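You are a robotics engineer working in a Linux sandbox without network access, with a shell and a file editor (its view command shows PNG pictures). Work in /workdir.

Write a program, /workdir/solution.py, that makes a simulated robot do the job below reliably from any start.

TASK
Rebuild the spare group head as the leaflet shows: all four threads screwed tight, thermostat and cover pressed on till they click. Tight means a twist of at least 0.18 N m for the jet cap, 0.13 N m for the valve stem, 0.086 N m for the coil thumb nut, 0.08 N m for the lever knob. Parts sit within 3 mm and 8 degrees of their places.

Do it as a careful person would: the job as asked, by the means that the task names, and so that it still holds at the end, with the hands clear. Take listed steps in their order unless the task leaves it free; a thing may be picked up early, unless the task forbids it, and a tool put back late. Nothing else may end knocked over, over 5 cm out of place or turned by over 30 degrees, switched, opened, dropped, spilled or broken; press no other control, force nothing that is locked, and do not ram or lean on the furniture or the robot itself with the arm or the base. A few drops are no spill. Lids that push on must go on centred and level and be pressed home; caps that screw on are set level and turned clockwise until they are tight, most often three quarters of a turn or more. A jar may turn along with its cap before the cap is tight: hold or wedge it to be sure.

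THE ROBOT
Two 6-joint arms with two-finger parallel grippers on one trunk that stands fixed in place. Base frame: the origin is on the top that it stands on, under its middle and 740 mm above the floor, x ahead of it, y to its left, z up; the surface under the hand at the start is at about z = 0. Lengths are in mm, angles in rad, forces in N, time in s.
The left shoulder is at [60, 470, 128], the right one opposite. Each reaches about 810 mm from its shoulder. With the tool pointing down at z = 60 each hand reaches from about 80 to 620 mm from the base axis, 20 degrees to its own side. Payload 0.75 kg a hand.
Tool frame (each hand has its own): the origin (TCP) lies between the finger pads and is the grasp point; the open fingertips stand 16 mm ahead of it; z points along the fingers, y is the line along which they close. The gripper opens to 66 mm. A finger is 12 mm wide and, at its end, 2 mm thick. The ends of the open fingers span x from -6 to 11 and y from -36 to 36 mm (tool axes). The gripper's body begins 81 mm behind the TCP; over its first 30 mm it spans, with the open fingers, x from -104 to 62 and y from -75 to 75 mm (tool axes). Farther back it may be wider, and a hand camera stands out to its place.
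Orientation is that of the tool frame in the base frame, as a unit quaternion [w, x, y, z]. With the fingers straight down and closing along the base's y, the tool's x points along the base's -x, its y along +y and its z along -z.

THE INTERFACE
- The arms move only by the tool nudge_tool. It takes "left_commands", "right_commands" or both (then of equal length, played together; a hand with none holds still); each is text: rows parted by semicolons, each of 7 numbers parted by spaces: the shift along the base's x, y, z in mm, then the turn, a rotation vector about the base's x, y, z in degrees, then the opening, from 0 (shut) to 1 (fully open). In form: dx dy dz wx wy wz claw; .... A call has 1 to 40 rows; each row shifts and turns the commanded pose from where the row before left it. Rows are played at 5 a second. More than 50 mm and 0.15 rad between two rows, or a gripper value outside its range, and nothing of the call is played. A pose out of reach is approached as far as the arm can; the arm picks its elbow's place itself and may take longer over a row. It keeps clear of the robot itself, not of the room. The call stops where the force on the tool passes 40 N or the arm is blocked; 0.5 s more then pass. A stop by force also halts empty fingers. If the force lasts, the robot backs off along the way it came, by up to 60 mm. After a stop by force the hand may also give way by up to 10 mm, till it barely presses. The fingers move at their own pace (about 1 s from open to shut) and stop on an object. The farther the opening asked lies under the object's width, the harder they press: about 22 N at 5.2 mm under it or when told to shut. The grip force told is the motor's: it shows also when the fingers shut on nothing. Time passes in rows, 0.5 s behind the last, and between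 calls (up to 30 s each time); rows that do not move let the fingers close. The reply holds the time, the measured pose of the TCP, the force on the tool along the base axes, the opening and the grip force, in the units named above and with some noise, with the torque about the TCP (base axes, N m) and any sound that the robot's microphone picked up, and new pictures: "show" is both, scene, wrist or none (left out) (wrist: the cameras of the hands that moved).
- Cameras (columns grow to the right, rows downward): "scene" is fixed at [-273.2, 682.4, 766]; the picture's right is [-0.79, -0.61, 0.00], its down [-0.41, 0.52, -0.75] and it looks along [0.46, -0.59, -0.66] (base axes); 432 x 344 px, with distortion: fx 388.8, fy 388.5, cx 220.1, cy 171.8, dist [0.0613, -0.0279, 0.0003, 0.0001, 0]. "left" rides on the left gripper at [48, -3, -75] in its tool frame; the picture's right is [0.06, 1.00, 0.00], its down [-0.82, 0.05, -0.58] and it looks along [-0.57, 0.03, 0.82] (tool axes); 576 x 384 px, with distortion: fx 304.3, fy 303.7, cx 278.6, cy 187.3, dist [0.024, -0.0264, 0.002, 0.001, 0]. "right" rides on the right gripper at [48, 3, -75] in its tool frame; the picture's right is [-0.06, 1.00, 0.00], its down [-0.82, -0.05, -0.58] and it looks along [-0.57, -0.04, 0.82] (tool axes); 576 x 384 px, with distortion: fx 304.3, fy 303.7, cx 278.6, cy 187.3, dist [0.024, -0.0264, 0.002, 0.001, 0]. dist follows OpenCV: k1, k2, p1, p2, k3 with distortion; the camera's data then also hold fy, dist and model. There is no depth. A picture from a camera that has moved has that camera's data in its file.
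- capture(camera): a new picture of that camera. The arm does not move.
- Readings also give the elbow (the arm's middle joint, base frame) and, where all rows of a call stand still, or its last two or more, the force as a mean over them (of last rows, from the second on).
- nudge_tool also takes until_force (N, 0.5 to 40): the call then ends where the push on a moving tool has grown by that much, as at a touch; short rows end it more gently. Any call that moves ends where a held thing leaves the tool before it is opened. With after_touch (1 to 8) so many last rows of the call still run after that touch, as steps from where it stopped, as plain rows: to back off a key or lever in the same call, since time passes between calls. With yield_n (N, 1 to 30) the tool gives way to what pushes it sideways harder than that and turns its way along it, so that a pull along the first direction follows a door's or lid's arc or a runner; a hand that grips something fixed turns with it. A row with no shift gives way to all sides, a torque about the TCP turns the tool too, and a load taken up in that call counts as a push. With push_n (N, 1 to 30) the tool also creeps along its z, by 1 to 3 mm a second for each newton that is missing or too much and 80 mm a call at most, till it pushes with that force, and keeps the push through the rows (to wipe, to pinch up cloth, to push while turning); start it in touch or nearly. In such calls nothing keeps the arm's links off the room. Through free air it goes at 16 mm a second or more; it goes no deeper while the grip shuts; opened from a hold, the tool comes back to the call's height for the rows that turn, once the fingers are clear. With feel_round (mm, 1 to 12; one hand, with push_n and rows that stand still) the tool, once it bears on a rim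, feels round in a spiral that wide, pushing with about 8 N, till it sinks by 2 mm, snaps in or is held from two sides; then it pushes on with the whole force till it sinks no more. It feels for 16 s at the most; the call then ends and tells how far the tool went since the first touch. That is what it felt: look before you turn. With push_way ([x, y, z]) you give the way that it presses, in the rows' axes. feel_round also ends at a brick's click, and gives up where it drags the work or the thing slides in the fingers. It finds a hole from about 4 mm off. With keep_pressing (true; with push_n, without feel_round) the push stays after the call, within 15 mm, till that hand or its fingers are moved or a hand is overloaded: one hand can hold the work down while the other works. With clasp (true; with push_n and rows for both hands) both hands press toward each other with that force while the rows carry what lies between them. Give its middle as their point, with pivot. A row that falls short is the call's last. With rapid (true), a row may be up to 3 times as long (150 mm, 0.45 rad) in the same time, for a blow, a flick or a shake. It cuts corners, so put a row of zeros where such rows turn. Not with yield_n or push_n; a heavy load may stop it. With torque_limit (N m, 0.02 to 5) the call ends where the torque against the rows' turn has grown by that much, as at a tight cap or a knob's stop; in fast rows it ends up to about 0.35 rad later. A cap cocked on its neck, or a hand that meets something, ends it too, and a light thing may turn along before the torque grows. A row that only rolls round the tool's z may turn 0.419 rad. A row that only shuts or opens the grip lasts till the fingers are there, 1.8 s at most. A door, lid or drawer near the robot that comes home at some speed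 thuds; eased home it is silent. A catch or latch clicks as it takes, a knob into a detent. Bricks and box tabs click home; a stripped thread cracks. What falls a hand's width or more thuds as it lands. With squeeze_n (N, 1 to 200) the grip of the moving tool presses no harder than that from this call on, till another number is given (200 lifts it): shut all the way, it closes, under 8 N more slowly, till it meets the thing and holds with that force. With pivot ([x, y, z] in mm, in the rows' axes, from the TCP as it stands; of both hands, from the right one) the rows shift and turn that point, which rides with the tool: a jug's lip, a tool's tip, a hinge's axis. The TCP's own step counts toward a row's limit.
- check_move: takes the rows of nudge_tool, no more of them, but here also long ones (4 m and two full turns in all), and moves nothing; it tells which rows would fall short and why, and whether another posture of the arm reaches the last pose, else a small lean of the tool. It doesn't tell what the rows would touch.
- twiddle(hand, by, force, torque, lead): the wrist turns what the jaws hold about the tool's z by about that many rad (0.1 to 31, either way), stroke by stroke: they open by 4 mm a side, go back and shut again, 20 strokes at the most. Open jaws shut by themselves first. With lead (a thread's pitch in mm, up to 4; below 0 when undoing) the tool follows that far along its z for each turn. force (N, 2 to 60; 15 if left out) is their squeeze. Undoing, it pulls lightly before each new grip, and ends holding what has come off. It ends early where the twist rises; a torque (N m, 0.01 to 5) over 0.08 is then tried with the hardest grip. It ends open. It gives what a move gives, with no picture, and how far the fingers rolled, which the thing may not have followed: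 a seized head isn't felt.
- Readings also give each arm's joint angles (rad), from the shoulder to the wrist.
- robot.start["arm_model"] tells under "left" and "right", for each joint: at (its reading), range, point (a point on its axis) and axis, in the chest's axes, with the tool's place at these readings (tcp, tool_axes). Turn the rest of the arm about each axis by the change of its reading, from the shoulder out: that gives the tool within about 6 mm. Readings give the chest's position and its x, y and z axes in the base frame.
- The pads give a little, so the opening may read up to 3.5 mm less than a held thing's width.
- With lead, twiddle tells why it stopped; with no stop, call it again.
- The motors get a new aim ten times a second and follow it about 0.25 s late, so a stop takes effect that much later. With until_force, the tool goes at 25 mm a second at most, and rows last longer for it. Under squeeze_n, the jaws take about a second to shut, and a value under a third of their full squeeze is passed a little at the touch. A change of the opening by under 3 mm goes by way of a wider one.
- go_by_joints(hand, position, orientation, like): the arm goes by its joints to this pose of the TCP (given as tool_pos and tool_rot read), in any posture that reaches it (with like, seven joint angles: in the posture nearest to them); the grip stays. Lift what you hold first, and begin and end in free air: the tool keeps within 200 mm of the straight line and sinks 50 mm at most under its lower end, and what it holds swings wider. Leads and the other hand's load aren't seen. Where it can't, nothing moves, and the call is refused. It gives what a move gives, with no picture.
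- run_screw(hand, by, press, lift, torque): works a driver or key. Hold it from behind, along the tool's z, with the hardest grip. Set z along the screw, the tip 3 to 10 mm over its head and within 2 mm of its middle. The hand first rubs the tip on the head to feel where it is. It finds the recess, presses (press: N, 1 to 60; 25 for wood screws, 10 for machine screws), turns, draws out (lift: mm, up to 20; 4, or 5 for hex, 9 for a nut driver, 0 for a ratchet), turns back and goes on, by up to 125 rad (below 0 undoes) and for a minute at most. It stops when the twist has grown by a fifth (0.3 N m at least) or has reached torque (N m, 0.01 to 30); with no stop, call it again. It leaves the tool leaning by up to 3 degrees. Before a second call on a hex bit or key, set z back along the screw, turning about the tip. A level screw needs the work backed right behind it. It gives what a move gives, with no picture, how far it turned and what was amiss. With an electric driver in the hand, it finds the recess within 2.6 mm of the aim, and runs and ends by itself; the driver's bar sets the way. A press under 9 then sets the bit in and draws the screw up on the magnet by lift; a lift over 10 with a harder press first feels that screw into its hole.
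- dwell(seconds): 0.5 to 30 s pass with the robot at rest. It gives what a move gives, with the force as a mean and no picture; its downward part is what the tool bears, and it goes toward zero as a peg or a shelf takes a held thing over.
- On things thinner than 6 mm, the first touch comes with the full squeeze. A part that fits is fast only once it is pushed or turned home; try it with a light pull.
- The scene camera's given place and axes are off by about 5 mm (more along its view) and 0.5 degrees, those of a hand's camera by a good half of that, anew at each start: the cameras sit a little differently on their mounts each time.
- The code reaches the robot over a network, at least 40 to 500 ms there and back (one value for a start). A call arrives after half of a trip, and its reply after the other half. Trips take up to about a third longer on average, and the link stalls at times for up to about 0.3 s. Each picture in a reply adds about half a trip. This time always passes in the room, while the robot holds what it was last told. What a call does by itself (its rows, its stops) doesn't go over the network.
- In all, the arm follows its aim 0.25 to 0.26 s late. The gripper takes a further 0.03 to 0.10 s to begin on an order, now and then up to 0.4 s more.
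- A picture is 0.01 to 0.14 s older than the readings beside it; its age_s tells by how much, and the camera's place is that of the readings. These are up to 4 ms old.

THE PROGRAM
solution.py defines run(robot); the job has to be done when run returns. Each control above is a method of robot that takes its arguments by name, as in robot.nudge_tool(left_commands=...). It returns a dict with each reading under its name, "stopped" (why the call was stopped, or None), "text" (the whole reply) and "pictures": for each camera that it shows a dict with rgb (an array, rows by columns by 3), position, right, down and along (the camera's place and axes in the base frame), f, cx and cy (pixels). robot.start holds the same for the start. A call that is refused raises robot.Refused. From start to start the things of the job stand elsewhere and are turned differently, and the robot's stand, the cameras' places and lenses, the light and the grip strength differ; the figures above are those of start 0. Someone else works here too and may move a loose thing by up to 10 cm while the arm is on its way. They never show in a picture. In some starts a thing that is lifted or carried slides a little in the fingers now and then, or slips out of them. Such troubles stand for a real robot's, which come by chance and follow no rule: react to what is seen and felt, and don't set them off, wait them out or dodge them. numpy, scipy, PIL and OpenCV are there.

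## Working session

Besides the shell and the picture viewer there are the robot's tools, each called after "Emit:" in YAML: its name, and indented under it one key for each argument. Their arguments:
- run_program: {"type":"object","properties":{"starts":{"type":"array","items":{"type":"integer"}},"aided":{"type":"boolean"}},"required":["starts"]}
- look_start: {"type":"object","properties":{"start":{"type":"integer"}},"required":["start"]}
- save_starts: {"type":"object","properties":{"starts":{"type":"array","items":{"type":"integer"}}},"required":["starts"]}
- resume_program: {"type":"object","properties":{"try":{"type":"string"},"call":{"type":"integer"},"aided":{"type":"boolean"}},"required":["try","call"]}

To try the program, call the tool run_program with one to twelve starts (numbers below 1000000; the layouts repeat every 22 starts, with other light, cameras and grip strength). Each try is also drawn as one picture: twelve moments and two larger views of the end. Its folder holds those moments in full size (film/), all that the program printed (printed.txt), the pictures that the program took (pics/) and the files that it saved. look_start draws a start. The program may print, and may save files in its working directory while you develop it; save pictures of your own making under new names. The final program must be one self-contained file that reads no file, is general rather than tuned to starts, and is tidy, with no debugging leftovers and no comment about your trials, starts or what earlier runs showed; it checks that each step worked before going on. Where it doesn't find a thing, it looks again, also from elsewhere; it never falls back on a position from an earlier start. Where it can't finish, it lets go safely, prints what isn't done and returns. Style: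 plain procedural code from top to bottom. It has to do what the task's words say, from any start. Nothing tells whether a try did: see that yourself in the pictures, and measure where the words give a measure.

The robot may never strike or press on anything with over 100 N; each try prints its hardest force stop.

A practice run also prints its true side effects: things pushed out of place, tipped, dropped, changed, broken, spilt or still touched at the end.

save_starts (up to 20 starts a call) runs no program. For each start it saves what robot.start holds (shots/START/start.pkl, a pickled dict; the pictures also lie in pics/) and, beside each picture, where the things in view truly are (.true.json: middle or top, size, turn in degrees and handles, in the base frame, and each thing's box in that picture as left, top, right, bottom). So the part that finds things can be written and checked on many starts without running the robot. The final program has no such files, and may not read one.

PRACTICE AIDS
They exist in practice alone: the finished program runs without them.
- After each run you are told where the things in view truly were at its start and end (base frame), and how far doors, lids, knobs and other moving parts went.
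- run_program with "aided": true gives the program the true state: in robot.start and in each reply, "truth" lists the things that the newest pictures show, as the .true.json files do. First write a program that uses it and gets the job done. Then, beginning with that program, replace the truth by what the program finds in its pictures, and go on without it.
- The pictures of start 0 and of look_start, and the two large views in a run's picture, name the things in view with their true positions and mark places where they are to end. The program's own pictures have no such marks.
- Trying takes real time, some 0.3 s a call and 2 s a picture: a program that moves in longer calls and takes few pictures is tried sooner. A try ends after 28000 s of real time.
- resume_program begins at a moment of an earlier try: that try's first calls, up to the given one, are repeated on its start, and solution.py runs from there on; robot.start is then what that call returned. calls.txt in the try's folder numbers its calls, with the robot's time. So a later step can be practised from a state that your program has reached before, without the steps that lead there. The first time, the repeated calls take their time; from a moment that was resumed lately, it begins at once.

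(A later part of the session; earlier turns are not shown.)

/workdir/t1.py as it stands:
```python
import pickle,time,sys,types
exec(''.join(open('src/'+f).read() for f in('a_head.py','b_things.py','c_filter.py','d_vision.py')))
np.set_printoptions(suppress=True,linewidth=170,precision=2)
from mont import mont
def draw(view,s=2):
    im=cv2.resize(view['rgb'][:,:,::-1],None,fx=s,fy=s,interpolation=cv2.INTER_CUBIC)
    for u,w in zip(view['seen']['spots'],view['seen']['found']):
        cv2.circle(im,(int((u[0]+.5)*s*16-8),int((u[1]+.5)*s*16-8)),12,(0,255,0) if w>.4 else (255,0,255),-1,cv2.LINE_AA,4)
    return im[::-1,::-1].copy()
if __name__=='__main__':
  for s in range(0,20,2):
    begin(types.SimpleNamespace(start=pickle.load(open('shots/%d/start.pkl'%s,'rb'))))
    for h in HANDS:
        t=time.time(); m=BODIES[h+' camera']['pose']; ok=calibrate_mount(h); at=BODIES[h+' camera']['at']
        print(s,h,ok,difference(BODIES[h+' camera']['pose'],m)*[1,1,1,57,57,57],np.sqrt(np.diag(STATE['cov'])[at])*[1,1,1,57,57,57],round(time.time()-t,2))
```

```bash
cd /workdir; cat src/e_motion.py src/f_job.py src/dev.py
```

```text
# ---------------------------------------------------------------- moving

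JOINT_NOISE = np.array([1, 2, 2, 1, 1, 1]) / 1000   # how far from its aim a driven joint comes to rest
ROUGH = spread(1.2, 1.2, .2, .5)                    # what counts as equally bad errors on the way ...
FINE = spread(.2, .8, .5, 2)                        # ... and just before a touch
FINGERTIPS = rise(TIP)


def call(control, **arguments):
    reply = getattr(STATE['robot'], control)(**arguments)
    take_readings(reply)
    return reply


def slack(hand, angles):
    """By friction each joint rests anywhere in a band beside its command: the bands' middles and half widths."""
    reach = norm(kinematics(hand, angles)[0][:2, 3] - SHOULDER[hand][:2])
    return (np.array([0, .07 * reach - 22, 5, 0, 1, 0]) / 1000 + ARMS[hand]['sag'],
            np.array([3.5, 5 + .025 * reach, 8.5, 3, 5, 1.5]) / 1000)


def lead(hand):
    """Per joint, from -1 to 1: toward which edge of its band the command pulls it."""
    arm = ARMS[hand]
    middle, half = slack(hand, arm['angles'])
    return np.clip((arm['command'] + middle - arm['angles']) / half, -1, 1)


def follow(hand, path, take_up=.0005, opening=None, rest=0, touch=False, **options):
    """Plays a path of joint angles, each command set ahead of its joint by the friction band."""
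    arm = ARMS[hand]
    if opening is not None:
        arm['claw'] = float(np.clip(opening / FULL_OPENING, 0, 1))
    start = previous = arm['angles']
    side, driven, command, rows = lead(hand), np.zeros(6, bool), arm['command'], []
    for angles in path:
        driven = abs(angles - previous) > 1e-5
        side = np.clip(side + 2 * (angles - previous) / take_up * len(path) ** .5, -1, 1)
        middle, half = slack(hand, angles)
        aim = angles - middle + half * np.where(driven, side, side.clip(-.7, .7))
        step = difference(kinematics(hand, aim)[0], kinematics(hand, command)[0])
        count = int(max(norm(step[:3]) / 48, norm(step[3:]) / .145)) + 1
        rows += [np.r_[step[:3], step[3:] / DEG] / count] * count
        previous, command = angles, aim
    rows += [np.zeros(6)] * rest
    for first in range(0, len(rows), 40):
        text = ';'.join(' '.join('%.4f' % value for value in (*row, arm['claw'])) for row in rows[first:first + 40])
        reply = call('nudge_tool', **{hand + '_commands': text}, **options)
        if reply['stopped']:
            arm['command'] = arm['angles']
            return False
    arm['command'] = command
    if not touch:
        asked = previous - start
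        stuck = (abs(asked) > .001) & ((arm['angles'] - start) * asked < .3 * asked ** 2)
        if path:
            arm['sag'] = arm['sag'] + driven * (.7 * (arm['angles'] - previous).clip(-.015, .015)
                                                - .25 * stuck * side * half)
    return True


def solve(hand, angles, goal, carried, tolerance=ROUGH, free=slice(None)):
    """The joint readings, near these, at which a frame that rides with the tool comes closest to a goal."""
    angles = angles.copy()
    for _ in range(25):
        tool, columns = kinematics(hand, angles + ARMS[hand]['offsets'])
        frame = tool @ BODIES[hand]['pose'] @ carried
        rates = rates_at(columns, frame)[:, free] / tolerance[:, None]
        step = np.linalg.lstsq(rates, difference(goal, frame) / tolerance, rcond=None)[0]
        angles[free] += step / max(1, norm(step) / .3)
        if norm(step) < 1e-4:
            break
    return angles


def miss(hand, goal, carried):
    return difference(goal, where(hand) @ carried)


def steer(hand, goal, carried, tolerance=FINE, pace=8., **options):
    """A short straight move. Joints that would have to turn back through their friction band stay as they are,
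    where the others can make up for them."""
    arm, start = ARMS[hand], where(hand) @ carried
    error = difference(goal, start)
    rates = rates_at(kinematics(hand, arm['angles'] + arm['offsets'])[1], start) / tolerance[:, None]
    side, half = lead(hand), slack(hand, arm['angles'])[1]

    def cost(free):
        step = np.linalg.lstsq(rates[:, free], error / tolerance, rcond=None)[0]
        doubt = (JOINT_NOISE[free] + .2 * half[free] * abs(np.sign(step) - side[free])) * norm(rates[:, free], axis=0)
        return norm(rates[:, free] @ step - error / tolerance) ** 2 + norm(doubt) ** 2

    free = min((list(joints) for size in range(1, 7) for joints in itertools.combinations(range(6), size)), key=cost)
    count = int(max(norm(error[:3]) / pace, norm(error[3:]) / .1)) + 1
    path = [arm['angles']]
    for row in range(count):
        path.append(solve(hand, path[-1], between(start, goal, (row + 1) / count), carried, tolerance, free))
    return follow(hand, path[1:], **options)


def settle(hand, goal, carried, across, up, tries=5):
    """Corrects until the carried frame lies this close to its goal."""
    for attempt in range(tries + 1):
        error = miss(hand, goal, carried)
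        if norm(error[:2]) < across and abs(error[2]) < up:
            return True
        if attempt == tries or not steer(hand, goal, carried, ROUGH if norm(error[:2]) > 3 else FINE):
            return False


def pillars(skip=()):
    """The known things as upright cylinders: rows of x, y, radius and top."""
    rows = [(*SHOULDER[hand][:2], 75, 170) for hand in HANDS]
    for name, body in BODIES.items():
        if body['shapes'] and name not in skip and body['parent'] not in HANDS:
            frame = where(name)
            for shape in body['shapes']:
                if 'profile' in shape:
                    for radius, height in shape['profile']:
                        x, y, z = place(frame, shape['centre'] + (0, 0, height))
                        rows.append((x, y, radius, z + radius * norm(frame[2, :2])))
                elif name in PARTS:
                    corners = place(frame, shape['corners'])
                    middle = corners.mean(0)[:2]
                    rows.append((*middle, norm(corners[:, :2] - middle, axis=1).max(), corners[:, 2].max()))
    return np.array(rows)


def travel(hand, goal, carried=FINGERTIPS, margin=22., **options):
    """A long move: up over what stands between, across and down. The carried frame is the lowest thing moved."""
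    start = where(hand) @ carried
    things = pillars()[len(HANDS):]
    line = np.linspace(start[:2, 3], goal[:2, 3], 30)
    near = (norm(line[:, None] - things[:, :2], axis=2).min(0) - things[:, 2] < 75)
    height = max(start[2, 3], goal[2, 3], things[near, 3].max(initial=0) + margin)
    corners = [start, rise(height - start[2, 3]) @ start, rise(height - goal[2, 3]) @ goal, goal]
    path = [ARMS[hand]['angles']]
    for first, second in zip(corners, corners[1:]):
        step = difference(second, first)
        size = max(norm(step[:3]) / 28, norm(step[3:]) / .1)
        if size > .1:
            for share in np.linspace(0, 1, int(size) + 3)[1:]:
                share = (share + np.sin(np.pi / 2 * share) ** 2) / 2
                path.append(solve(hand, path[-1], between(first, second, share), carried))
    return follow(hand, path[1:], take_up=.015, rest=options.pop('rest', 1), **options)


def fingers(hand, opening, rest=1, **options):
    return follow(hand, [], opening=opening, rest=rest, **options)


def crowding(tool, opening, things):
    """How hard the hand would crowd the things at this tool pose."""
    rungs = np.linspace(FINGER[:4], FINGER[4:], 12).reshape(4 * 12, 3)
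    knuckle = list(itertools.product(np.linspace(-30, 26, 6), np.linspace(5, 50, 5), [-39]))
    body = list(itertools.product(np.linspace(-104, 75, 12), np.linspace(-75, 75, 10), [-75]))
    points = place(tool, np.vstack([*both_fingers(rungs, opening), *both_fingers(knuckle, opening), body]))
    gap = np.maximum(norm(points[:, None, :2] - things[:, :2], axis=2) - things[:, 2], points[:, 2:] - things[:, 3])
    return ((8 - gap.min(0)).clip(0) ** 2).sum()


# ---------------------------------------------------------------- looking

def family(anchor, hand):
    return [name for name, body in BODIES.items()
            if body['shapes'] and (name == anchor or body['parent'] in (anchor, hand))]


def look(hand, anchor):
    pictures = STATE['reply']['pictures']
    if hand not in pictures:
        pictures = call('capture', camera=hand)['pictures']
    view = make_view(hand, pictures[hand])
    names = family(anchor, hand)
    return fit(view, names, [anchor] + [name for name in names if BODIES[name]['parent'] == hand])


def view_from(hand, target, distance, bearing, anchor):
    """Looks at a point from this distance, with the fingers straight down."""
    tool = spin(bearing) @ DOWN
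    camera = tool @ BODIES[hand + ' camera']['pose']
    tool[:3, 3] = target - distance * camera[:3, :3] @ (0, -.2, .98) - camera[:3, 3]
    travel(hand, tool @ FINGERTIPS, opening=FULL_OPENING, rest=2, show='wrist')
    return look(hand, anchor)


# ---------------------------------------------------------------- handling

def home(name, height):
    return where('head') @ pose((*PARTS[name]['socket'], height))


def top_of(name):
    return max(shape['profile'][:, 1].max() if 'profile' in shape else shape['corners'][:, 2].max()
               for shape in PARTS[name]['shapes'])


def grasp_for(name):
    """The fingertips' frame in the part's own, turned so that the hand has most room at both ends of the way."""
    spec, things = PARTS[name], pillars([name])

    def grasp(turn):
        return rise(spec['grip']) @ spin(turn * DEG) @ DOWN @ pose((0 if 'tight' in spec else -3, 0, 0))

    def cost(turn):
        tool = grasp(turn) @ inv(FINGERTIPS)
        return (crowding(where(name) @ tool, spec['width'] + 10, things) + abs(turn) / 10
                + crowding(home(name, spec['seat']) @ tool, spec['width'] + 6, things))

    return grasp(min(spec.get('turns', range(-90, 91, 15)), key=cost))


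def pick(hand, name):
    spec, grasp = PARTS[name], grasp_for(name)
    above = top_of(name) - spec['grip']
    travel(hand, rise(above + 22) @ where(name) @ grasp, opening=spec['width'] + 30, rest=2, show='wrist')
    look(hand, BODIES[name]['parent'] or name)
    goal = where(name) @ grasp
    steer(hand, rise(above + 8) @ goal, FINGERTIPS, ROUGH, opening=spec['width'] + 10)
    settle(hand, rise(above + 5) @ goal, FINGERTIPS, 2, 4)
    steer(hand, rise(3) @ goal, FINGERTIPS)
    steer(hand, rise(.5) @ goal, FINGERTIPS)
    settle(hand, goal, FINGERTIPS, .6, 1)
    fingers(hand, 0, squeeze_n=20)
    attach(name, hand)
    contact = rise(spec['grip'] + 2) @ np.block([[grasp[:3, :3], np.zeros((3, 1))], [np.zeros(3), 1]])
    loosen(name, np.array([.3, 1, .3, 1 * DEG, 1.5 * DEG, .5 * DEG]), contact)
    inside = BODIES[name]['pose'] @ contact
    measure((adjoint(inv(contact)) @ relative(name, hand))[1:2], [-inside[1, 3]], [.15])
    carried = BODIES[name]['pose']
    steer(hand, rise(20) @ where(name), carried)


def insert(hand, name):
    spec = PARTS[name]
    mouth, seat = spec['mouth'], spec['seat']
    travel(hand, home(name, mouth + 20), BODIES[name]['pose'], rest=2, show='wrist')
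    look(hand, 'head')
    steer(hand, home(name, mouth + 11), BODIES[name]['pose'], ROUGH)
    steer(hand, home(name, mouth + 6), BODIES[name]['pose'], rest=1, show='wrist')
    look(hand, 'head')
    carried = BODIES[name]['pose']
    steer(hand, home(name, mouth + 3), carried)
    settle(hand, home(name, mouth + 2), carried, .35, 1.5)
    steer(hand, home(name, mouth - 5), carried, pace=4, touch=True)
    steer(hand, home(name, seat - 3), carried, pace=5, touch=True, rest=1, show='wrist')
    look(hand, 'head')


def release(hand, name):
    spec = PARTS[name]
    attach(name, 'head')
    fingers(hand, spec['width'] + 6)
    put(name, 'head', pose((*spec['socket'], spec['seat'])), spread(.5, 2, 1, 3))
    steer(hand, rise(top_of(name) - spec['grip'] + 12) @ where(hand), np.eye(4))
    fingers(hand, 60, show='wrist')
    look(hand, 'head')


def screw(hand, name):
    spec = PARTS[name]
    reply = call('twiddle', hand=hand, by=14, force=15, torque=1.3 * spec['tight'], lead=1.5)
    ARMS[hand]['command'] = ARMS[hand]['angles']


def survey():
    for hand in HANDS:
        calibrate_mount(hand)
    add_body('mat', MAT, None, pose((140, 265, 0), (0, 0, -np.pi / 2)), spread(20, .1, .03, 6))
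    for name, spec in PARTS.items():
        if spec['slot']:
            add_body(name, spec['shapes'], 'mat', pose(spec['slot']), spread(.3, .05, .3, .5))
    add_body('head', HEAD, None, pose((155, 30, 0), (0, 0, -np.pi / 2)), spread(25, .1, .03, 15))
    view_from('left', where('mat')[:3, 3], 300, 0, 'mat')
    view_from('left', where('mat')[:3, 3], 220, -80 * DEG, 'mat')
    view_from('left', where('head')[:3, 3] + (0, 0, 50), 260, -90 * DEG, 'head')
    view_from('left', where('head')[:3, 3] + (0, 0, 50), 190, -30 * DEG, 'head')


def fit_part(name):
    pick('left', name)
    insert('left', name)
    if 'tight' in PARTS[name]:
        screw('left', name)
    release('left', name)


def run(robot):
    begin(robot)
    survey()
    for name in list(PARTS)[:-3]:
        fit_part(name)


# ======== DEV ONLY
import pickle, time, os, traceback, sys
np.set_printoptions(suppress=True, linewidth=200, precision=2)
DEV = dict(calls=0, n=0, truth={})
def log(*a):
    with open('log.txt', 'a') as f: print(*a, file=f)
def _wrap(name, after):
    f = globals()[name]
    def g(*a, **k):
        r = f(*a, **k); after(r, *a, **k); return r
    globals()[name] = g
def _call(r, control, **k):
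    DEV['calls'] += 1
    t = r.get('truth')
    if t:
        for x in (t['things'] if isinstance(t, dict) else t): DEV['truth'].setdefault(DEV['calls'], []).append(x)
    extra = [l for l in r['text'].split('\n') if not any(l.startswith(p) for p in ('clock', 'left_', 'right_', 'chest'))]
    if r['stopped'] or control not in ('nudge_tool', 'capture') or any('sound' in l or 'hear' in l for l in extra):
        log('   !', DEV['calls'], control, {a: b for a, b in k.items() if 'commands' not in a}, r['stopped'], '|', ' / '.join(extra)[:600], [x for x in r if not x.startswith(('left', 'right', 'chest')) and x not in ('text', 'clock', 'pictures', 'stopped', 'truth')])
    with open('calls.pkl', 'ab') as f: pickle.dump((DEV['calls'], control, k, {a: b for a, b in r.items() if a != 'pictures'}, {h: dict(a) for h, a in ARMS.items()}), f)
_wrap('call', _call)
def _mv(tag):
    def after(r, hand, goal, carried=FINGERTIPS, *a, **k):
        e = -miss(hand, goal, carried); rp = STATE['reply']
        log('  %d %s %s t%.0f z%.1f err %5.2f %5.2f %5.2f rot %4.1f %4.1f %4.1f lead %s w%.1f F%s' % (DEV['calls'], hand[0], tag, rp['clock'], goal[2, 3], *e[:3], *e[3:] / DEG, ''.join('+' if x > .6 else '-' if x < -.6 else '0' for x in lead(hand)), rp[hand + '_grip_width'], rp[hand + '_ft_force']))
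    return after
_wrap('steer', _mv('st')); _wrap('travel', _mv('TR'))
def _fing(r, hand, opening, *a, **k): log('  %d fingers %.1f -> %.1f F%.1f' % (DEV['calls'], opening, ARMS[hand]['opening'], STATE['reply'][hand + '_gripper_force']))
_wrap('fingers', _fing)
def _fit(q, view, names, *a, **k):
    DEV['n'] += 1; hand = view['hand']
    held = [n for n in names if BODIES[n]['parent'] == hand]
    log(' LOOK %d call %d' % (DEV['n'], DEV['calls']), ' '.join('%s %.2f/%d' % (n.replace(' ', '_'), x, c) for n, (x, c) in q.items() if c > 3 and (x < .5 or n in held or n in ('head', 'mat', DEV.get('part')))), *[difference(BODIES[n]['pose'] @ rise(0), pose(turn=(0, 0, 0)))[:3] for n in held], *[BODIES[n]['pose'][:2, 2] / DEG for n in held])
    n = DEV.get('part')
    if n in BODIES and 'head' in BODIES and DEV['calls'] in DEV['truth']:
        T = DEV['truth'][DEV['calls']]; H = [x for x in T if 'head' in x['name']]
        if H and 'head' in names:
            Hf = pose((*H[0]['centre'][:2], 0), (0, 0, H[0]['yaw'] * DEG)) @ pose((-19, 0, 0)); est = place(inv(where('head')) @ where(n), (0, 0, top_of(n) / 2))
            c = min(T, key=lambda x: norm(place(inv(Hf), x['centre']) - est) + 100 * (n.split()[-1] not in x['name']))
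            log('    truth', c['name'], place(inv(Hf), c['centre']), 'tilt', c['tilt'], 'yaw', c['yaw'], c['foot_top_z'], 'est', est, {a: b for a, b in c.items() if a not in ('name', 'centre', 'size', 'yaw', 'tilt', 'foot_top_z', 'box')})
    with open('look%03d.pkl' % DEV['n'], 'wb') as f:
        pickle.dump(dict(view={a: view[a] for a in ('rgb', 'f', 'fy', 'cx', 'cy', 'dist', 'hand')}, seen={a: view['seen'][a].astype(np.float32) for a in ('spots', 'found')} if 'seen' in view else None, names=names, q=q, part=DEV.get('part'), opening=ARMS[hand]['opening'], poses={m: where(m) for m in BODIES}, parents={m: b['parent'] for m, b in BODIES.items()}, call=DEV['calls']), f)
_wrap('fit', _fit)
def checkpoint(tag):
    log('== %s  call %d  t %.0f' % (tag, DEV['calls'], STATE['reply']['clock']))
    with open('ck%04d.pkl' % DEV['calls'], 'wb') as f: pickle.dump((STATE['cov'], {a: b for a, b in STATE.items() if a not in ('robot', 'reply', 'cov')}, ARMS, BODIES, DEV['calls']), f)
def _mark(name):
    f = globals()[name]
    def g(*a, **k):
        for x in a:
            if isinstance(x, str) and x in PARTS: DEV['part'] = x
        checkpoint(name + ' ' + ' '.join(x for x in a if isinstance(x, str))); return f(*a, **k)
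    globals()[name] = g
for _n in ('pick', 'insert', 'screw', 'release'): _mark(_n)
def resume(robot, path):
    cov, st, arms, bodies, DEV['calls'] = pickle.load(open(path, 'rb'))
    STATE.update(st, robot=robot, reply=robot.start, cov=cov); ARMS.update(arms); BODIES.clear(); BODIES.update(bodies)
    for n, b in BODIES.items():
        if n in PARTS: b['shapes'] = PARTS[n]['shapes']
        if n == 'head': b['shapes'] = HEAD
        if n == 'mat': b['shapes'] = MAT
    take_readings(robot.start)
_run = run
def run(robot):
    try: script(robot)
    except Exception:
        log(traceback.format_exc()); print(traceback.format_exc()[-600:])
    log('END calls', DEV['calls'], 'clock', STATE['reply']['clock'], 'cpu', time.process_time())
```

```bash
cd /workdir; ls runs runs/008* | head -100; cat runs/008*/log.txt | cut -c1-230 | head -150; ls start0/pics shots/0 shots/0/pics
```

```text
runs:
003_start0
004_start0
005_start2
006_start0
007_start3
007_start4
008_start0
009_start0

runs/008_start0:
calls.pkl
calls.txt
ck0004.pkl
ck0011.pkl
ck0022.pkl
ck0025.pkl
ck0031.pkl
ck0042.pkl
ck0045.pkl
ck0053.pkl
ck0064.pkl
ck0067.pkl
ck0079.pkl
ck0090.pkl
ck0093.pkl
ck0109.pkl
ck0126.pkl
film
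film.png
log.txt
look001.pkl
look002.pkl
look003.pkl
look004.pkl
look005.pkl
look006.pkl
look007.pkl
look008.pkl
look009.pkl
look010.pkl
look011.pkl
look012.pkl
look013.pkl
look014.pkl
look015.pkl
look016.pkl
look017.pkl
look018.pkl
look019.pkl
look020.pkl
look021.pkl
look022.pkl
look023.pkl
look024.pkl
look025.pkl
look026.pkl
look027.pkl
look028.pkl
look029.pkl
look030.pkl
pics
printed.txt
solution.py
 LOOK 1 call 0 
 LOOK 2 call 0 
  1 l TR t5 z182.2 err -0.94 -1.25  0.80 rot  0.3 -0.6 -0.0 lead -0++-- w66.1 F[-0.9, -0.3, 0.9]
 LOOK 3 call 1 mat 0.77/268
  2 l TR t11 z109.0 err -1.46  1.14 -0.54 rot  0.1  0.2  0.2 lead -++--- w66.1 F[0.8, 0.9, 1.3]
 LOOK 4 call 2 mat 0.74/288 spring 0.41/4
  3 l TR t15 z195.3 err  2.25 -1.33  0.57 rot -0.4  0.1  0.2 lead ++--+0 w66.1 F[-0.7, 3.9, -1.3]
 LOOK 5 call 3 head 0.74/768
  4 l TR t20 z131.3 err -1.25 -0.67 -0.88 rot  0.2 -0.7 -0.2 lead -+++-- w66.1 F[-0.5, -1.2, 1.3]
 LOOK 6 call 4 head 0.71/740
== pick left jet seal  call 4  t 20
  5 l TR t25 z41.0 err -2.68  2.82 -0.94 rot -0.2  0.2 -0.1 lead -+000- w55.0 F[-0.5, 0.7, 2.6]
 LOOK 7 call 5 mat 0.75/161 jet_seal 0.65/91
  6 l st t27 z27.0 err -0.82  0.52 -0.39 rot  0.1 -0.3 -0.4 lead -++0-- w34.7 F[0.2, -0.7, 0.9]
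  7 l st t28 z17.0 err -0.74  0.08  1.46 rot  0.9 -0.4 -0.5 lead -++--+ w34.7 F[0.3, 0.1, 2.0]
  8 l st t29 z14.5 err -0.33 -0.22  0.89 rot  1.1 -0.5 -0.1 lead -+0--+ w34.7 F[-0.6, -0.5, 2.2]
  9 l st t30 z14.0 err -0.15  0.10  0.74 rot  1.2 -0.5  0.1 lead 0+0-0+ w34.7 F[-0.9, -0.8, 1.2]
  10 fingers 0.0 -> 24.8 F22.2
  11 l st t32 z35.0 err  1.12  1.79 -2.17 rot -1.7  0.2  0.3 lead 0-00+0 w24.8 F[-1.1, -1.9, -1.5]
== insert left jet seal  call 11  t 32
  12 l TR t37 z93.3 err  2.81 -0.44 -2.26 rot -0.7  0.2  0.2 lead +++-0+ w24.8 F[0.5, -0.5, 0.6]
 LOOK 8 call 12 jet_seal 0.54/124 head 0.57/406 [ 2.74 -0.19 14.85] [5.99 1.05]
    truth red seal [30.  2. 95.] tilt 5 yaw -90.0 [91.0, 98.0] est [29.62  2.25 94.15] {}
  13 l st t38 z84.3 err  2.36 -0.00 -0.82 rot  0.0 -0.0  0.3 lead ++-0++ w24.8 F[-1.4, 4.4, -1.0]
  14 l st t39 z79.3 err -0.68 -0.62  0.24 rot  0.5  0.8  0.6 lead ++0+0+ w24.8 F[-0.8, 4.3, 0.3]
 LOOK 9 call 14 jet_seal 0.58/123 head 0.59/439 [ 2.8  -0.24 14.65] [6.53 1.14]
    truth red seal [30. -1. 82.] tilt 8 yaw -90.0 [78.0, 87.0] est [29.59 -0.92 81.86] {}
  15 l st t40 z76.3 err -0.11 -1.72  3.09 rot -0.4  0.4  1.0 lead 0+0-++ w24.8 F[0.0, -0.9, 2.2]
  16 l st t41 z75.3 err  0.00  0.28 -2.97 rot  0.8  0.4  1.0 lead 0+0-+- w24.8 F[0.4, 1.4, -0.7]
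  17 l st t42 z75.3 err -0.11  0.75 -3.16 rot  0.9  0.4  1.0 lead 0+0-0+ w24.8 F[0.1, 2.7, -1.1]
  18 l st t43 z75.3 err  0.67 -1.10 -3.69 rot  0.4  0.2  1.0 lead 0+00-- w24.8 F[0.3, 0.0, 3.2]
  19 l st t44 z75.3 err -0.49  0.53 -3.48 rot  0.9  0.6  0.5 lead 0+0++0 w24.8 F[-0.5, 0.1, 0.2]
  20 l st t45 z75.3 err -0.51  0.74 -3.42 rot  0.9  0.7 -0.4 lead 0-0+0- w24.8 F[1.0, -3.2, -4.3]
  21 l st t46 z68.3 err -0.51  0.81  3.90 rot  0.9  0.7 -0.6 lead 0-00-- w24.8 F[0.3, -0.3, -1.1]
  22 l st t47 z58.6 err -0.22  0.38  5.02 rot -0.1  0.5 -0.6 lead 00++-- w24.8 F[2.0, -2.6, 3.4]
 LOOK 10 call 22 jet_seal 0.58/90 head 0.53/452 [ 2.87 -0.23 14.57] [6.01 1.63]
    truth red seal [30.  0. 66.] tilt 8 yaw -91.0 [62.0, 70.0] est [29.   -0.43 65.96] {}
== release left jet seal  call 22  t 47
  23 fingers 31.0 -> 30.5 F0.0
  24 l st t50 z95.2 err -0.74  1.17 -1.47 rot -1.0 -0.1  0.0 lead 0-+0+- w30.6 F[0.1, -1.6, -1.3]
  25 fingers 60.0 -> 59.7 F0.1
 LOOK 11 call 25 jet_seal 0.72/88 head 0.61/494
    truth red seal [29.  0. 64.] tilt 0 yaw -91.0 [62.0, 66.0] est [28.37 -0.37 65.95] {}
== pick left valve seal  call 25  t 51
  26 l TR t57 z41.0 err  0.25 -0.58  4.50 rot  0.1  0.4  0.1 lead +++--+ w54.6 F[1.5, -0.9, 1.8]
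 LOOK 12 call 26 mat 0.60/144 valve_seal 0.67/93
  27 l st t59 z27.0 err  1.19 -1.31  0.92 rot -0.2  0.3  0.0 lead +++--+ w34.5 F[0.1, -0.2, 1.3]
  28 l st t60 z17.0 err  0.29 -0.24 -0.03 rot  1.1  0.0  0.0 lead ++0--+ w34.5 F[0.0, 0.2, 0.7]
  29 l st t60 z14.5 err -0.31  0.48  0.27 rot  1.4 -0.1  0.0 lead +++0-+ w34.5 F[-0.8, 0.6, 1.8]
  30 fingers 0.0 -> 24.4 F22.2
  31 l st t63 z35.0 err  0.21  1.12 -2.20 rot -1.5  0.1 -0.5 lead 0-00+- w24.4 F[-1.1, -1.6, -1.2]
== insert left valve seal  call 31  t 63
  32 l TR t67 z93.3 err -0.11 -1.50 -1.20 rot -0.3 -0.4  0.5 lead -++0-- w24.4 F[-1.0, 1.7, 0.2]
 LOOK 13 call 32 valve_seal 0.55/125 head 0.66/481 [ 4.37  0.01 14.43] [ 5.69 -1.11]
    truth red seal [-24.   1.  95.] tilt 1 yaw -90.0 [92.0, 97.0] est [-24.5    1.1   94.22] {}
  33 l st t68 z84.3 err -1.73  2.71 -0.49 rot  0.2  0.4 -0.4 lead +++-++ w24.4 F[0.6, 2.4, -0.3]
  34 l st t69 z79.3 err -0.36  1.53 -1.93 rot  0.6 -0.1 -0.4 lead 0++--+ w24.4 F[-0.7, 3.6, 0.6]
 LOOK 14 call 34 valve_seal 0.67/125 head 0.63/477 [ 4.41 -0.05 14.23] [ 6.17 -1.23]
    truth red seal [-27.   0.  80.] tilt 6 yaw -90.0 [76.0, 83.0] est [-27.25  -0.55  79.54] {}
  35 l st t70 z76.3 err  0.13 -1.41  1.19 rot -0.5 -0.0 -0.2 lead 0++--+ w24.4 F[-0.8, 0.5, 0.8]
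  36 l st t71 z75.3 err  0.21 -1.46  0.88 rot -0.5 -0.0  0.0 lead 0+00++ w24.4 F[0.3, 0.6, 1.4]
  37 l st t72 z75.3 err  0.02  1.13 -1.61 rot  0.6  0.0 -0.0 lead 0++0++ w24.4 F[0.2, 0.4, 0.6]
  38 l st t73 z75.3 err -0.08  0.98 -1.61 rot  0.5 -0.0  0.5 lead 0++0-+ w24.4 F[0.5, 2.1, 0.1]
  39 l st t74 z75.3 err  0.17 -2.02 -1.67 rot -0.3 -0.1  0.5 lead 0++00- w24.4 F[0.3, 1.0, 3.1]
  40 l st t75 z75.3 err  0.03 -0.32 -1.91 rot  0.2 -0.1  0.5 lead 0++0+- w24.4 F[-0.1, -0.1, 0.1]
  41 l st t76 z68.3 err -0.08  0.82  2.62 rot  0.8  0.1 -0.1 lead 0++00- w24.4 F[-1.0, -0.5, 1.5]
  42 l st t77 z58.6 err  0.02 -0.04  5.78 rot  1.0 -0.1  1.6 lead 0++0-+ w24.4 F[-0.3, 4.1, 9.1]
 LOOK 15 call 42 valve_seal 0.71/87 head 0.58/498 [ 4.46 -0.03 14.13] [ 6.3  -0.95]
    truth red seal [-25.   0.  66.] tilt 7 yaw -88.0 [62.0, 70.0] est [-25.62   0.08  66.35] {}
== release left valve seal  call 42  t 77
  43 fingers 31.0 -> 31.5 F0.1
  44 l st t81 z95.1 err -0.21  2.15 -3.96 rot -0.4  0.1 -2.0 lead 0-+00- w31.5 F[0.1, -0.7, -1.9]
  45 fingers 60.0 -> 60.4 F0.1
 LOOK 16 call 45 valve_seal 0.78/91 head 0.66/586
    truth red seal [-25.   0.  64.] tilt 0 yaw -89.0 [62.0, 66.0] est [-25.77   0.65  65.43] {}
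== pick left jet  call 45  t 82
  46 l TR t87 z50.4 err  0.03 -3.75  2.87 rot -1.0  0.1 -0.5 lead ++++-+ w40.4 F[0.2, 0.6, 1.4]
 LOOK 17 call 46 mat 0.65/245 jet 0.76/50
  47 l st t88 z36.3 err  0.98 -0.32  0.86 rot -0.6 -0.2 -0.3 lead +++0-+ w20.3 F[0.8, -0.3, 1.5]
  48 l st t90 z23.9 err -0.04  0.74  0.65 rot  1.5 -0.8 -0.2 lead ++00-+ w20.3 F[0.1, 0.0, 1.0]
  49 l st t90 z21.4 err -0.34  0.43  0.82 rot  1.6 -0.8 -0.0 lead 0+00-+ w20.3 F[0.9, 0.9, 1.2]
  50 l st t91 z20.9 err -0.44 -0.93  1.08 rot  1.3 -0.7  0.3 lead +00--+ w20.3 F[-0.4, 0.1, 1.3]
  51 l st t92 z20.9 err  0.29 -0.44 -0.06 rot  1.6 -1.0  0.2 lead ++00-+ w20.3 F[-0.3, 0.6, 1.5]
  52 fingers 0.0 -> 11.0 F22.4
  53 l st t94 z27.9 err  0.82  1.86 -1.63 rot -2.3  0.6 -0.1 lead 0-0+0- w11.0 F[-0.4, -1.1, -2.0]
== insert left jet  call 53  t 94
  54 l TR t100 z93.3 err  0.52 -1.74 -4.41 rot -0.3 -0.2  0.5 lead -++-0- w11.0 F[-0.7, -0.7, 1.7]
 LOOK 18 call 54 jet 0.41/68 head 0.70/325 [ 2.8   0.01 28.86] [ 2.53 -0.06]
    truth brass jet [ 31.   1. 100.] tilt 0 yaw -90.0 [90.0, 111.0] est [30.69  0.61 98.87] {}
  55 l st t101 z84.3 err  0.49  0.61 -1.43 rot  0.2 -0.0  0.4 lead -++0+- w11.0 F[-0.6, 0.9, 0.7]
  56 l st t102 z79.3 err  0.05  0.85 -2.76 rot  0.8  0.2  0.5 lead 0+++-- w11.0 F[0.5, 1.0, 0.2]
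 LOOK 19 call 56 jet 0.47/69 head 0.68/322 [ 2.84 -0.03 28.82] [2.5  0.11]
    truth brass jet [29.  0. 88.] tilt 2 yaw -90.0 [78.0, 99.0] est [27.96  0.19 86.99] {}
  57 l st t103 z76.3 err -0.71  0.83  0.56 rot  0.8  0.6  0.5 lead 0+++-+ w11.0 F[0.2, 1.8, -0.2]
  58 l st t104 z75.3 err  0.67 -0.31  1.48 rot  0.5  0.3  0.5 lead 0++--+ w11.0 F[-0.1, 0.8, 0.3]
  59 l st t105 z75.3 err  0.51 -0.97  1.36 rot  0.3  0.3  1.2 lead 0+++0+ w11.0 F[-0.9, 1.4, -1.0]
  60 l st t106 z75.3 err -0.61 -0.05  1.14 rot  0.6  0.6  1.0 lead 0++++- w11.0 F[-0.2, 1.4, 0.2]
  61 l st t106 z75.3 err  0.38  0.55  1.23 rot  0.8  0.4  0.5 lead 0++-0- w11.0 F[1.2, 0.4, 0.5]
  62 l st t107 z75.3 err  0.71  0.40  1.12 rot  0.7  0.2  1.8 lead 0++0-+ w11.0 F[-0.1, 3.3, -1.3]
  63 l st t108 z68.3 err  0.19 -0.23  3.37 rot  1.1  0.4  1.5 lead 0+++-- w11.0 F[-1.4, 6.1, 5.3]
  64 l st t110 z59.3 err -0.11 -0.12  2.86 rot  0.6  0.4  1.4 lead 0++0-- w11.0 F[0.6, 2.9, 12.8]
 LOOK 20 call 64 jet 0.49/56 head 0.63/305 [ 2.85 -0.02 28.81] [2.56 0.06]
    truth brass jet [30.  0. 74.] tilt 1 yaw -89.0 [63.0, 84.0] est [29.84 -0.13 72.33] {}
== release left jet  call 64  t 110
  65 fingers 16.4 -> 16.6 F1.2
  66 l st t113 z108.6 err -0.91  1.75 -5.96 rot -0.8  0.1 -0.5 lead --+0+- w16.0 F[-0.8, -0.4, -2.4]
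  67 fingers 60.0 -> 59.9 F0.0
 LOOK 21 call 67 jet 0.40/53 head 0.66/471
    truth brass jet [30.  0. 74.] tilt 0 yaw -89.0 [63.0, 84.0] est [29.48  0.07 72.81] {}
== pick left strainer  call 67  t 114
  68 l TR t120 z45.9 err -0.44 -3.31  3.07 rot -0.9  0.3 -0.5 lead ++++-+ w46.0 F[-0.1, 0.0, 1.8]
 LOOK 22 call 68 mat 0.66/324 strainer 0.69/77
  69 l st t122 z31.8 err  0.64 -0.33  1.64 rot -0.3 -0.3 -0.1 lead +++0-0 w25.8 F[0.1, 0.2, 1.2]
  70 l st t123 z28.8 err  0.59  0.00  1.47 rot  0.3 -0.5 -0.2 lead ++00-+ w25.8 F[-0.6, -0.4, 1.5]
  71 l st t124 z15.8 err  0.25 -0.17 11.88 rot  0.2 -0.4 -0.2 lead +++0-+ w25.8 F[0.6, -0.9, 2.4]
  72 l st t124 z13.3 err  0.34  0.02 14.05 rot  0.2 -0.4 -0.2 lead +++0-+ w25.8 F[0.0, 0.6, 2.1]
  73 l st t125 z12.8 err  0.29  0.35 14.37 rot  0.3 -0.5 -0.2 lead +++0-+ w25.8 F[0.2, -0.7, 1.4]
  74 l st t126 z12.8 err  0.44  0.55 14.18 rot  0.3 -0.5 -0.2 lead +++0-+ w25.8 F[-0.1, -0.5, 0.9]
  75 l st t127 z12.8 err  0.48  0.74 13.99 rot  0.3 -0.5 -0.2 lead 0++0-+ w25.8 F[0.5, 1.2, 1.4]
  76 l st t128 z12.8 err  0.56  0.95 13.87 rot  0.4 -0.5 -0.3 lead 0++0-+ w25.8 F[1.5, 0.1, 1.4]
  77 l st t129 z12.8 err  0.63  1.04 13.80 rot  0.4 -0.5 -0.3 lead 0++0-+ w25.8 F[0.3, 1.3, 1.7]
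  78 fingers 0.0 -> 0.0 F17.1
  79 l st t131 z27.8 err  1.41  2.30  0.33 rot -1.3  0.4 -0.6 lead +-+0-0 w0.0 F[0.0, -0.3, -2.6]
== insert left strainer  call 79  t 131
  80 l TR t137 z103.0 err -16.36 -21.34 -30.55 rot  0.1  2.1  0.7 lead --+-+- w0.0 F[0.2, -1.3, 1.4]
 LOOK 23 call 80 strainer 0.02/52 head 0.61/250 [ 1.92 -0.05 34.95] [1.75 0.45]
    truth brass jet [30.  0. 74.] tilt 0 yaw -89.0 [63.0, 84.0] est [ 50.02 -15.49  80.5 ] {}
  81 l st t139 z94.0 err -14.36 -15.13 -32.06 rot  1.4  2.1 -0.1 lead --+-+- w0.0 F[0.4, -5.8, -0.5]
  82 l st t141 z89.0 err -7.67 -9.53 -27.22 rot  2.1  1.4  0.0 lead --+-0- w0.0 F[1.1, -5.5, -0.9]
 LOOK 24 call 82 strainer 0.03/24 head 0.59/242 [ 1.91 -0.05 34.93] [1.48 0.56]
    truth brass jet [30.  0. 74.] tilt 0 yaw -89.0 [63.0, 84.0] est [39.37 -7.42 69.86] {}
  83 l st t143 z86.0 err -5.88 -7.67 -22.32 rot  2.4  0.3 -0.8 lead --+-++ w0.0 F[-0.9, -8.4, 0.1]
  84 l st t144 z85.0 err -5.73 -4.25 -19.69 rot  1.3  0.4 -0.5 lead --+-0- w0.0 F[0.3, -5.4, 0.2]
  85 l st t145 z85.0 err  3.16  4.24 -16.65 rot  2.5  0.2  0.3 lead 0-+-0- w0.0 F[0.7, -2.7, -1.0]
  86 l st t146 z85.0 err -0.45 -1.01 -11.35 rot  0.9  0.4  0.1 lead +-+00- w0.0 F[0.6, -4.0, -0.4]
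  87 l st t147 z85.0 err -0.30  1.17 -8.05 rot  1.2  0.1  0.0 lead 0-+-+- w0.0 F[-0.5, -1.0, -0.6]
  88 l st t148 z85.0 err -0.08  1.25 -1.87 rot  0.9  0.0 -0.4 lead 0-+0-- w0.0 F[0.6, -0.2, -1.8]
  89 l st t149 z78.0 err  0.91 -2.96  4.93 rot -0.3 -0.3 -0.0 lead 00+0-+ w0.0 F[1.1, -4.6, 0.1]
  90 l st t151 z70.3 err -0.31 -0.74  1.34 rot -0.4 -0.1 -0.1 lead 00+00+ w0.0 F[0.3, -6.1, 0.2]
 LOOK 25 call 90 strainer 0.36/29 head 0.63/277 [ 1.97 -0.11 34.89] [1.14 0.57]
    truth brass jet [29.  0. 74.] tilt 0 yaw -105.0 [63.0, 84.0] est [29.86 -0.02 79.69] {}
== release left strainer  call 90  t 151
  91 fingers 22.0 -> 21.9 F0.0
  92 l st t154 z129.6 err -0.25 -0.34 -0.06 rot -2.4 -0.4 -1.2 lead 0-+++0 w21.9 F[0.6, 0.0, -1.4]
  93 fingers 60.0 -> 60.2 F0.0
 LOOK 26 call 93 strainer 0.26/77 head 0.70/438
    truth brass jet [29.  0. 74.] tilt 0 yaw -105.0 [63.0, 84.0] est [29.    0.03 82.37] {}
== pick left jet cap  call 93  t 155
  94 l TR t160 z59.9 err -3.75  4.40 22.17 rot -1.1 -1.5 -0.4 lead -+++-- w57.0 F[0.1, 0.0, 1.6]
 LOOK 27 call 94 mat 0.60/404 jet_cap 0.65/106
shots/0:
pics
start.pkl

shots/0/pics:
000_left.json
000_left.png
000_left.true.json
000_right.json
000_right.png
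000_right.true.json
000_scene.json
000_scene.png
000_scene.true.json

start0/pics:
000_left.json
000_left.png
000_right.json
000_right.png
000_scene.json
000_scene.png
```

```bash
cd /workdir; cat show.py; cat dimfit.py; cat df2.py; cat fake.py; cat calls.py; ls v pics | head -80
```

```text
import sys,pickle
from dimfit import *
def load(run,n):
    d=pickle.load(open('runs/%s/look%03d.pkl'%(run,n),'rb')); d['view']['seen']=d['seen']; return d
if __name__=='__main__':
    run=sys.argv[1]; r,s,cols=map(int,sys.argv[2].split(',')); ims=[]
    for a in sys.argv[3:]:
        n,*nm=a.split(':'); d=load(run,int(n)); P=d['poses']; nm=nm[0].replace('_',' ') if nm else d['part']; v=d['view']
        if r==0: ims.append(draw(v,s)); continue
        T=inv(P[v['hand']+' camera'])@P[nm]; ims.append(crop(v,T,[0,0,50 if nm=='head' else 8],r,s))
        cv2.putText(ims[-1],a,(5,20),0,.6,(0,255,255),2)
    mont(ims,cols,'v/a.png')
from t1 import *
from scipy.spatial import cKDTree
def pts(v,T,shapes,others=(),occl=True):
    eye=inv(T)[:3,3]; R=np.vstack([outline(s,eye,2*max(90,norm(eye))/304) for s in shapes])
    if occl:
        for s in shapes: R=R[~hides(s,eye,R[:,:3])]
        for To,ss in others:
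            M=inv(To)@T
            for s in ss: R=R[~hides(s,inv(To)[:3,3],place(M,R[:,:3]))]
        R=R[in_picture(v,pixels(v,place(T,R[:,:3])),4)]
    U=pixels(v,place(T,R[:,:3])); t=pixels(v,place(T,R[:,:3]+.01*R[:,3:6]))-U; t/=norm(t,axis=1)[:,None]+1e-12
    return R,U,np.c_[-t[:,1],t[:,0]]
def dimfit(items,fn,par,psig,sigs=(4,3,3,2,2,1.5,1.5,1,1,1),dsig=2.):
    """items: (view,T body in cam,others)"""
    par=dict(par); p0=dict(par); K=list(par); n=len(items); x=np.zeros((n,6))
    for sig in sigs:
        H=np.diag(np.r_[np.tile(1/psig**2,n),[1/dsig**2]*len(K)]); b=-H@np.r_[x.ravel(),[par[k]-p0[k] for k in K]]; q=[]
        for i,(v,T0,others) in enumerate(items):
            T=T0@pose(x[i,:3],x[i,3:]); R,U,N=pts(v,T,fn(par),others)
            if len(U)<3: continue
            d,st=edges_across(v,U,N,int(2.5*sig+1)); be=st*np.exp(-.5*(d/sig)**2); s=be.sum(1); w=R[:,6]*s/(s+.25)/(.5*sig)**2/4; d=(be*d).sum(1)/(s+1e-9)
            J=[((pixels(v,place(T@pose(e[:3],e[3:]),R[:,:3]))-U)*N).sum(1)/1e-5 for e in np.eye(6)*1e-5]
            for k in K:
                R2,U2,_=pts(v,T,fn({**par,k:par[k]+.002}),occl=False); dd,j=cKDTree(R2[:,:3]).query(R[:,:3]); J.append(((U2[j]-U)*N).sum(1)/.002*(dd<.02))
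            J=np.array(J).T; idx=np.r_[6*i:6*i+6,6*n:len(H)]; H[np.ix_(idx,idx)]+=J.T@(J*w[:,None]); b[idx]+=J.T@(w*d)
            v['seen']=dict(spots=U,found=be.max(1)); q.append((R[:,6]@be.max(1))/R[:,6].sum())
        dx=np.linalg.solve(H,b); x+=dx[:6*n].reshape(-1,6)
        for k,e in zip(K,dx[6*n:]): par[k]+=e
    print({k:round(float(v),2) for k,v in par.items()},np.sqrt(np.diag(inv(H))[6*n:]),np.array(q))
    return par,x
def crop(v,T,c,r,s,g=.7):
    u=pixels(v,place(T,c)); im=draw(v,s)[::-1,::-1]; im=cv2.copyMakeBorder(im,*[r*s]*4,cv2.BORDER_CONSTANT); x,y=(u*s).astype(int).clip(0,[576*s,384*s])
    return (255*(im[y:y+2*r*s,x:x+2*r*s][::-1,::-1]/255.)**g).astype(np.uint8)
if __name__=='__main__':
    V=pickle.load(open('v/V.pkl','rb'))
    it=lambda n,ids:[(dict(V[i][0]),V[i][1][n],[(V[i][1][V[i][0]['hand']],V[i][0]['fingers'])]) for i in ids]
    A=it('cover',(11,14,15))
    p,x=dimfit(A,lambda p:[lathe([(0,0),(p['R0'],0),(p['R0'],p['h0']),(p['R'],p['h0']),(p['R'],p['h']-p['b']),(p['R']-p['b'],p['h']),(p['r'],p['h']),(p['r'],p['H']-p['c']),(p['r']-p['c'],p['H']),(0,p['H'])])],dict(R0=60,h0=12,R=61,h=18,b=1.5,r=14,H=34,c=1.5),spread(2,1,.3,.1)); print(x*[1,1,1,57,57,57])
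    B=it('jacket',(9,10,13))
    p,x=dimfit(B,lambda p:[lathe([(p['i'],0),(p['R'],0),(p['R'],p['h']),(p['i'],p['h']),(p['i'],0)])],dict(R=58,i=55.8,h=80),spread(2,1,.3,.1)); print(x*[1,1,1,57,57,57])
    C=it('jet',(0,1,3,5))
    p,x=dimfit(C,lambda p:[hull([(r*np.sin(a),r*np.cos(a),z) for a in np.arange(6)*np.pi/3 for r,z in((p['r'],p['z0']),(p['r'],p['z1']))])],dict(r=6,z0=11,z1=20.3),spread(.3,.1,.1,.1),(2,1.5,1,1,1)); print(x*[1,1,1,57,57,57])
    mont([crop(v,T,[0,0,20],126,2,.5) for v,T,_ in A]+[crop(v,T,[0,0,50],126,2) for v,T,_ in B],3,'v/a.png')
from show import *
def items(run,specs,level=False):
    out=[]
    for n,nm in specs:
        d=load(run,n); P=d['poses']; v=d['view']; h=v['hand']; v2=None
        ARMS[h]=dict(opening=d['opening']); v=make_view(h,v); C=inv(P[h+' camera'])
        sh=lambda m: HEAD if m=='head' else MAT if m=='mat' else PARTS[m]['shapes']
        T=P[nm].copy()
        if level: T[:3,:3]=spin(heading(T))[:3,:3]
        out.append((v,C@T,[(C@P[h],v['fingers'])]+[(C@P[m],sh(m)) for m in d['names'] if m!=nm and (m in('head','mat') or norm(P[m][:3,3]-T[:3,3])<80)]))
    return out
if __name__=='__main__':
    A=items('008_start0',[(7,'jet seal'),(7,'valve seal'),(12,'valve seal'),(13,'valve seal'),(6,'head')][:4]+[(17,'jet seal'),(21,'jet seal'),(26,'jet seal'),(26,'valve seal')][1:],True)
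    for v,T,o in A[4:]: pass
    f=lambda p:[lathe([(p['i'],p['c']),(p['i']+p['c'],0),(p['R']-p['b'],0),(p['R'],p['b']),(p['R'],4-p['b']),(p['R']-p['b'],4),(p['i']+p['c'],4),(p['i'],4-p['c']),(p['i'],p['c'])])]
    p,x=dimfit(A,f,dict(R=12.8,i=9.2,b=.8,c=.8),spread(.5,.5,.2,.1),(2,1.5,1.5,1,1,1,1)); print(x*[1,1,1,57,57,57])
    B=items('008_start0',[(n,'jet') for n in (17,18,19,20,21,26)],True)
    p,x=dimfit(B,lambda p:[peg(p['s'],0,p['z0']),hull([(r*np.sin(a),r*np.cos(a),z) for a in np.arange(6)*np.pi/3 for r,z in((p['r'],p['z0']),(p['r'],p['z1']))])],dict(r=6,z0=11,z1=20.3,s=3.7),spread(.5,.5,.3,3),(3,2,1.5,1,1,1)); print(x*[1,1,1,57,57,57])
    mont([crop(v,T,[0,0,2],50,5) for v,T,_ in (A[0],A[3],A[4])]+[crop(v,T,[0,0,12],50,5) for v,T,_ in (B[0],B[1],B[4])],3,'v/a.png')
# crude offline robot, only to catch exceptions
import pickle,numpy as np,os,sys
os.makedirs('/tmp/fk',exist_ok=True); src=open('/workdir/solution.py').read(); st=pickle.load(open('/workdir/shots/0/start.pkl','rb')); os.chdir('/tmp/fk'); os.system('rm -f *')
G={}; exec(src,G)
class R:
    start=st
    def __init__(s): s.r=dict(st); s.q={h:G['joint_angles'](st,h) for h in('left','right')}
    def nudge_tool(s,show=None,**k):
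        s.r=dict(s.r)
        for h in s.q:
            if h+'_commands' in k:
                for row in k[h+'_commands'].split(';'):
                    v=np.array(row.split(),float); assert np.linalg.norm(v[:3])<=50 and np.linalg.norm(v[3:6])<8.6
                    T=G['kinematics'](h,s.q[h])[0]; g=G['pose'](turn=np.radians(v[3:6]))@T; g[:3,3]=T[:3,3]+v[:3]
                    for _ in range(4): T,c=G['kinematics'](h,s.q[h]); s.q[h]=s.q[h]+np.linalg.solve(G['rates_at'](c,T),G['difference'](g,T))
                    s.r['clock']+=.2
                T=G['kinematics'](h,s.q[h])[0]; s.r[h+'_tool_pos']=T[:3,3]; s.r[h+'_tool_rot']=np.roll(G['Rotation'].from_matrix(T[:3,:3]).as_quat(),1); s.r[h+'_joint angles']=np.insert(s.q[h],2,0)
        return s.r
    def capture(s,**k): return s.r
    twiddle=dwell=capture
G['run'](R())
import pickle
def calls(run):
    f=open('/workdir/runs/%s/calls.pkl'%run,'rb'); L=[]
    try:
        while 1: L.append(pickle.load(f))
    except EOFError: return L
pics:

v:
a.png
b.png
c.png
d.png
m0.png
m1.png
s0.png
```

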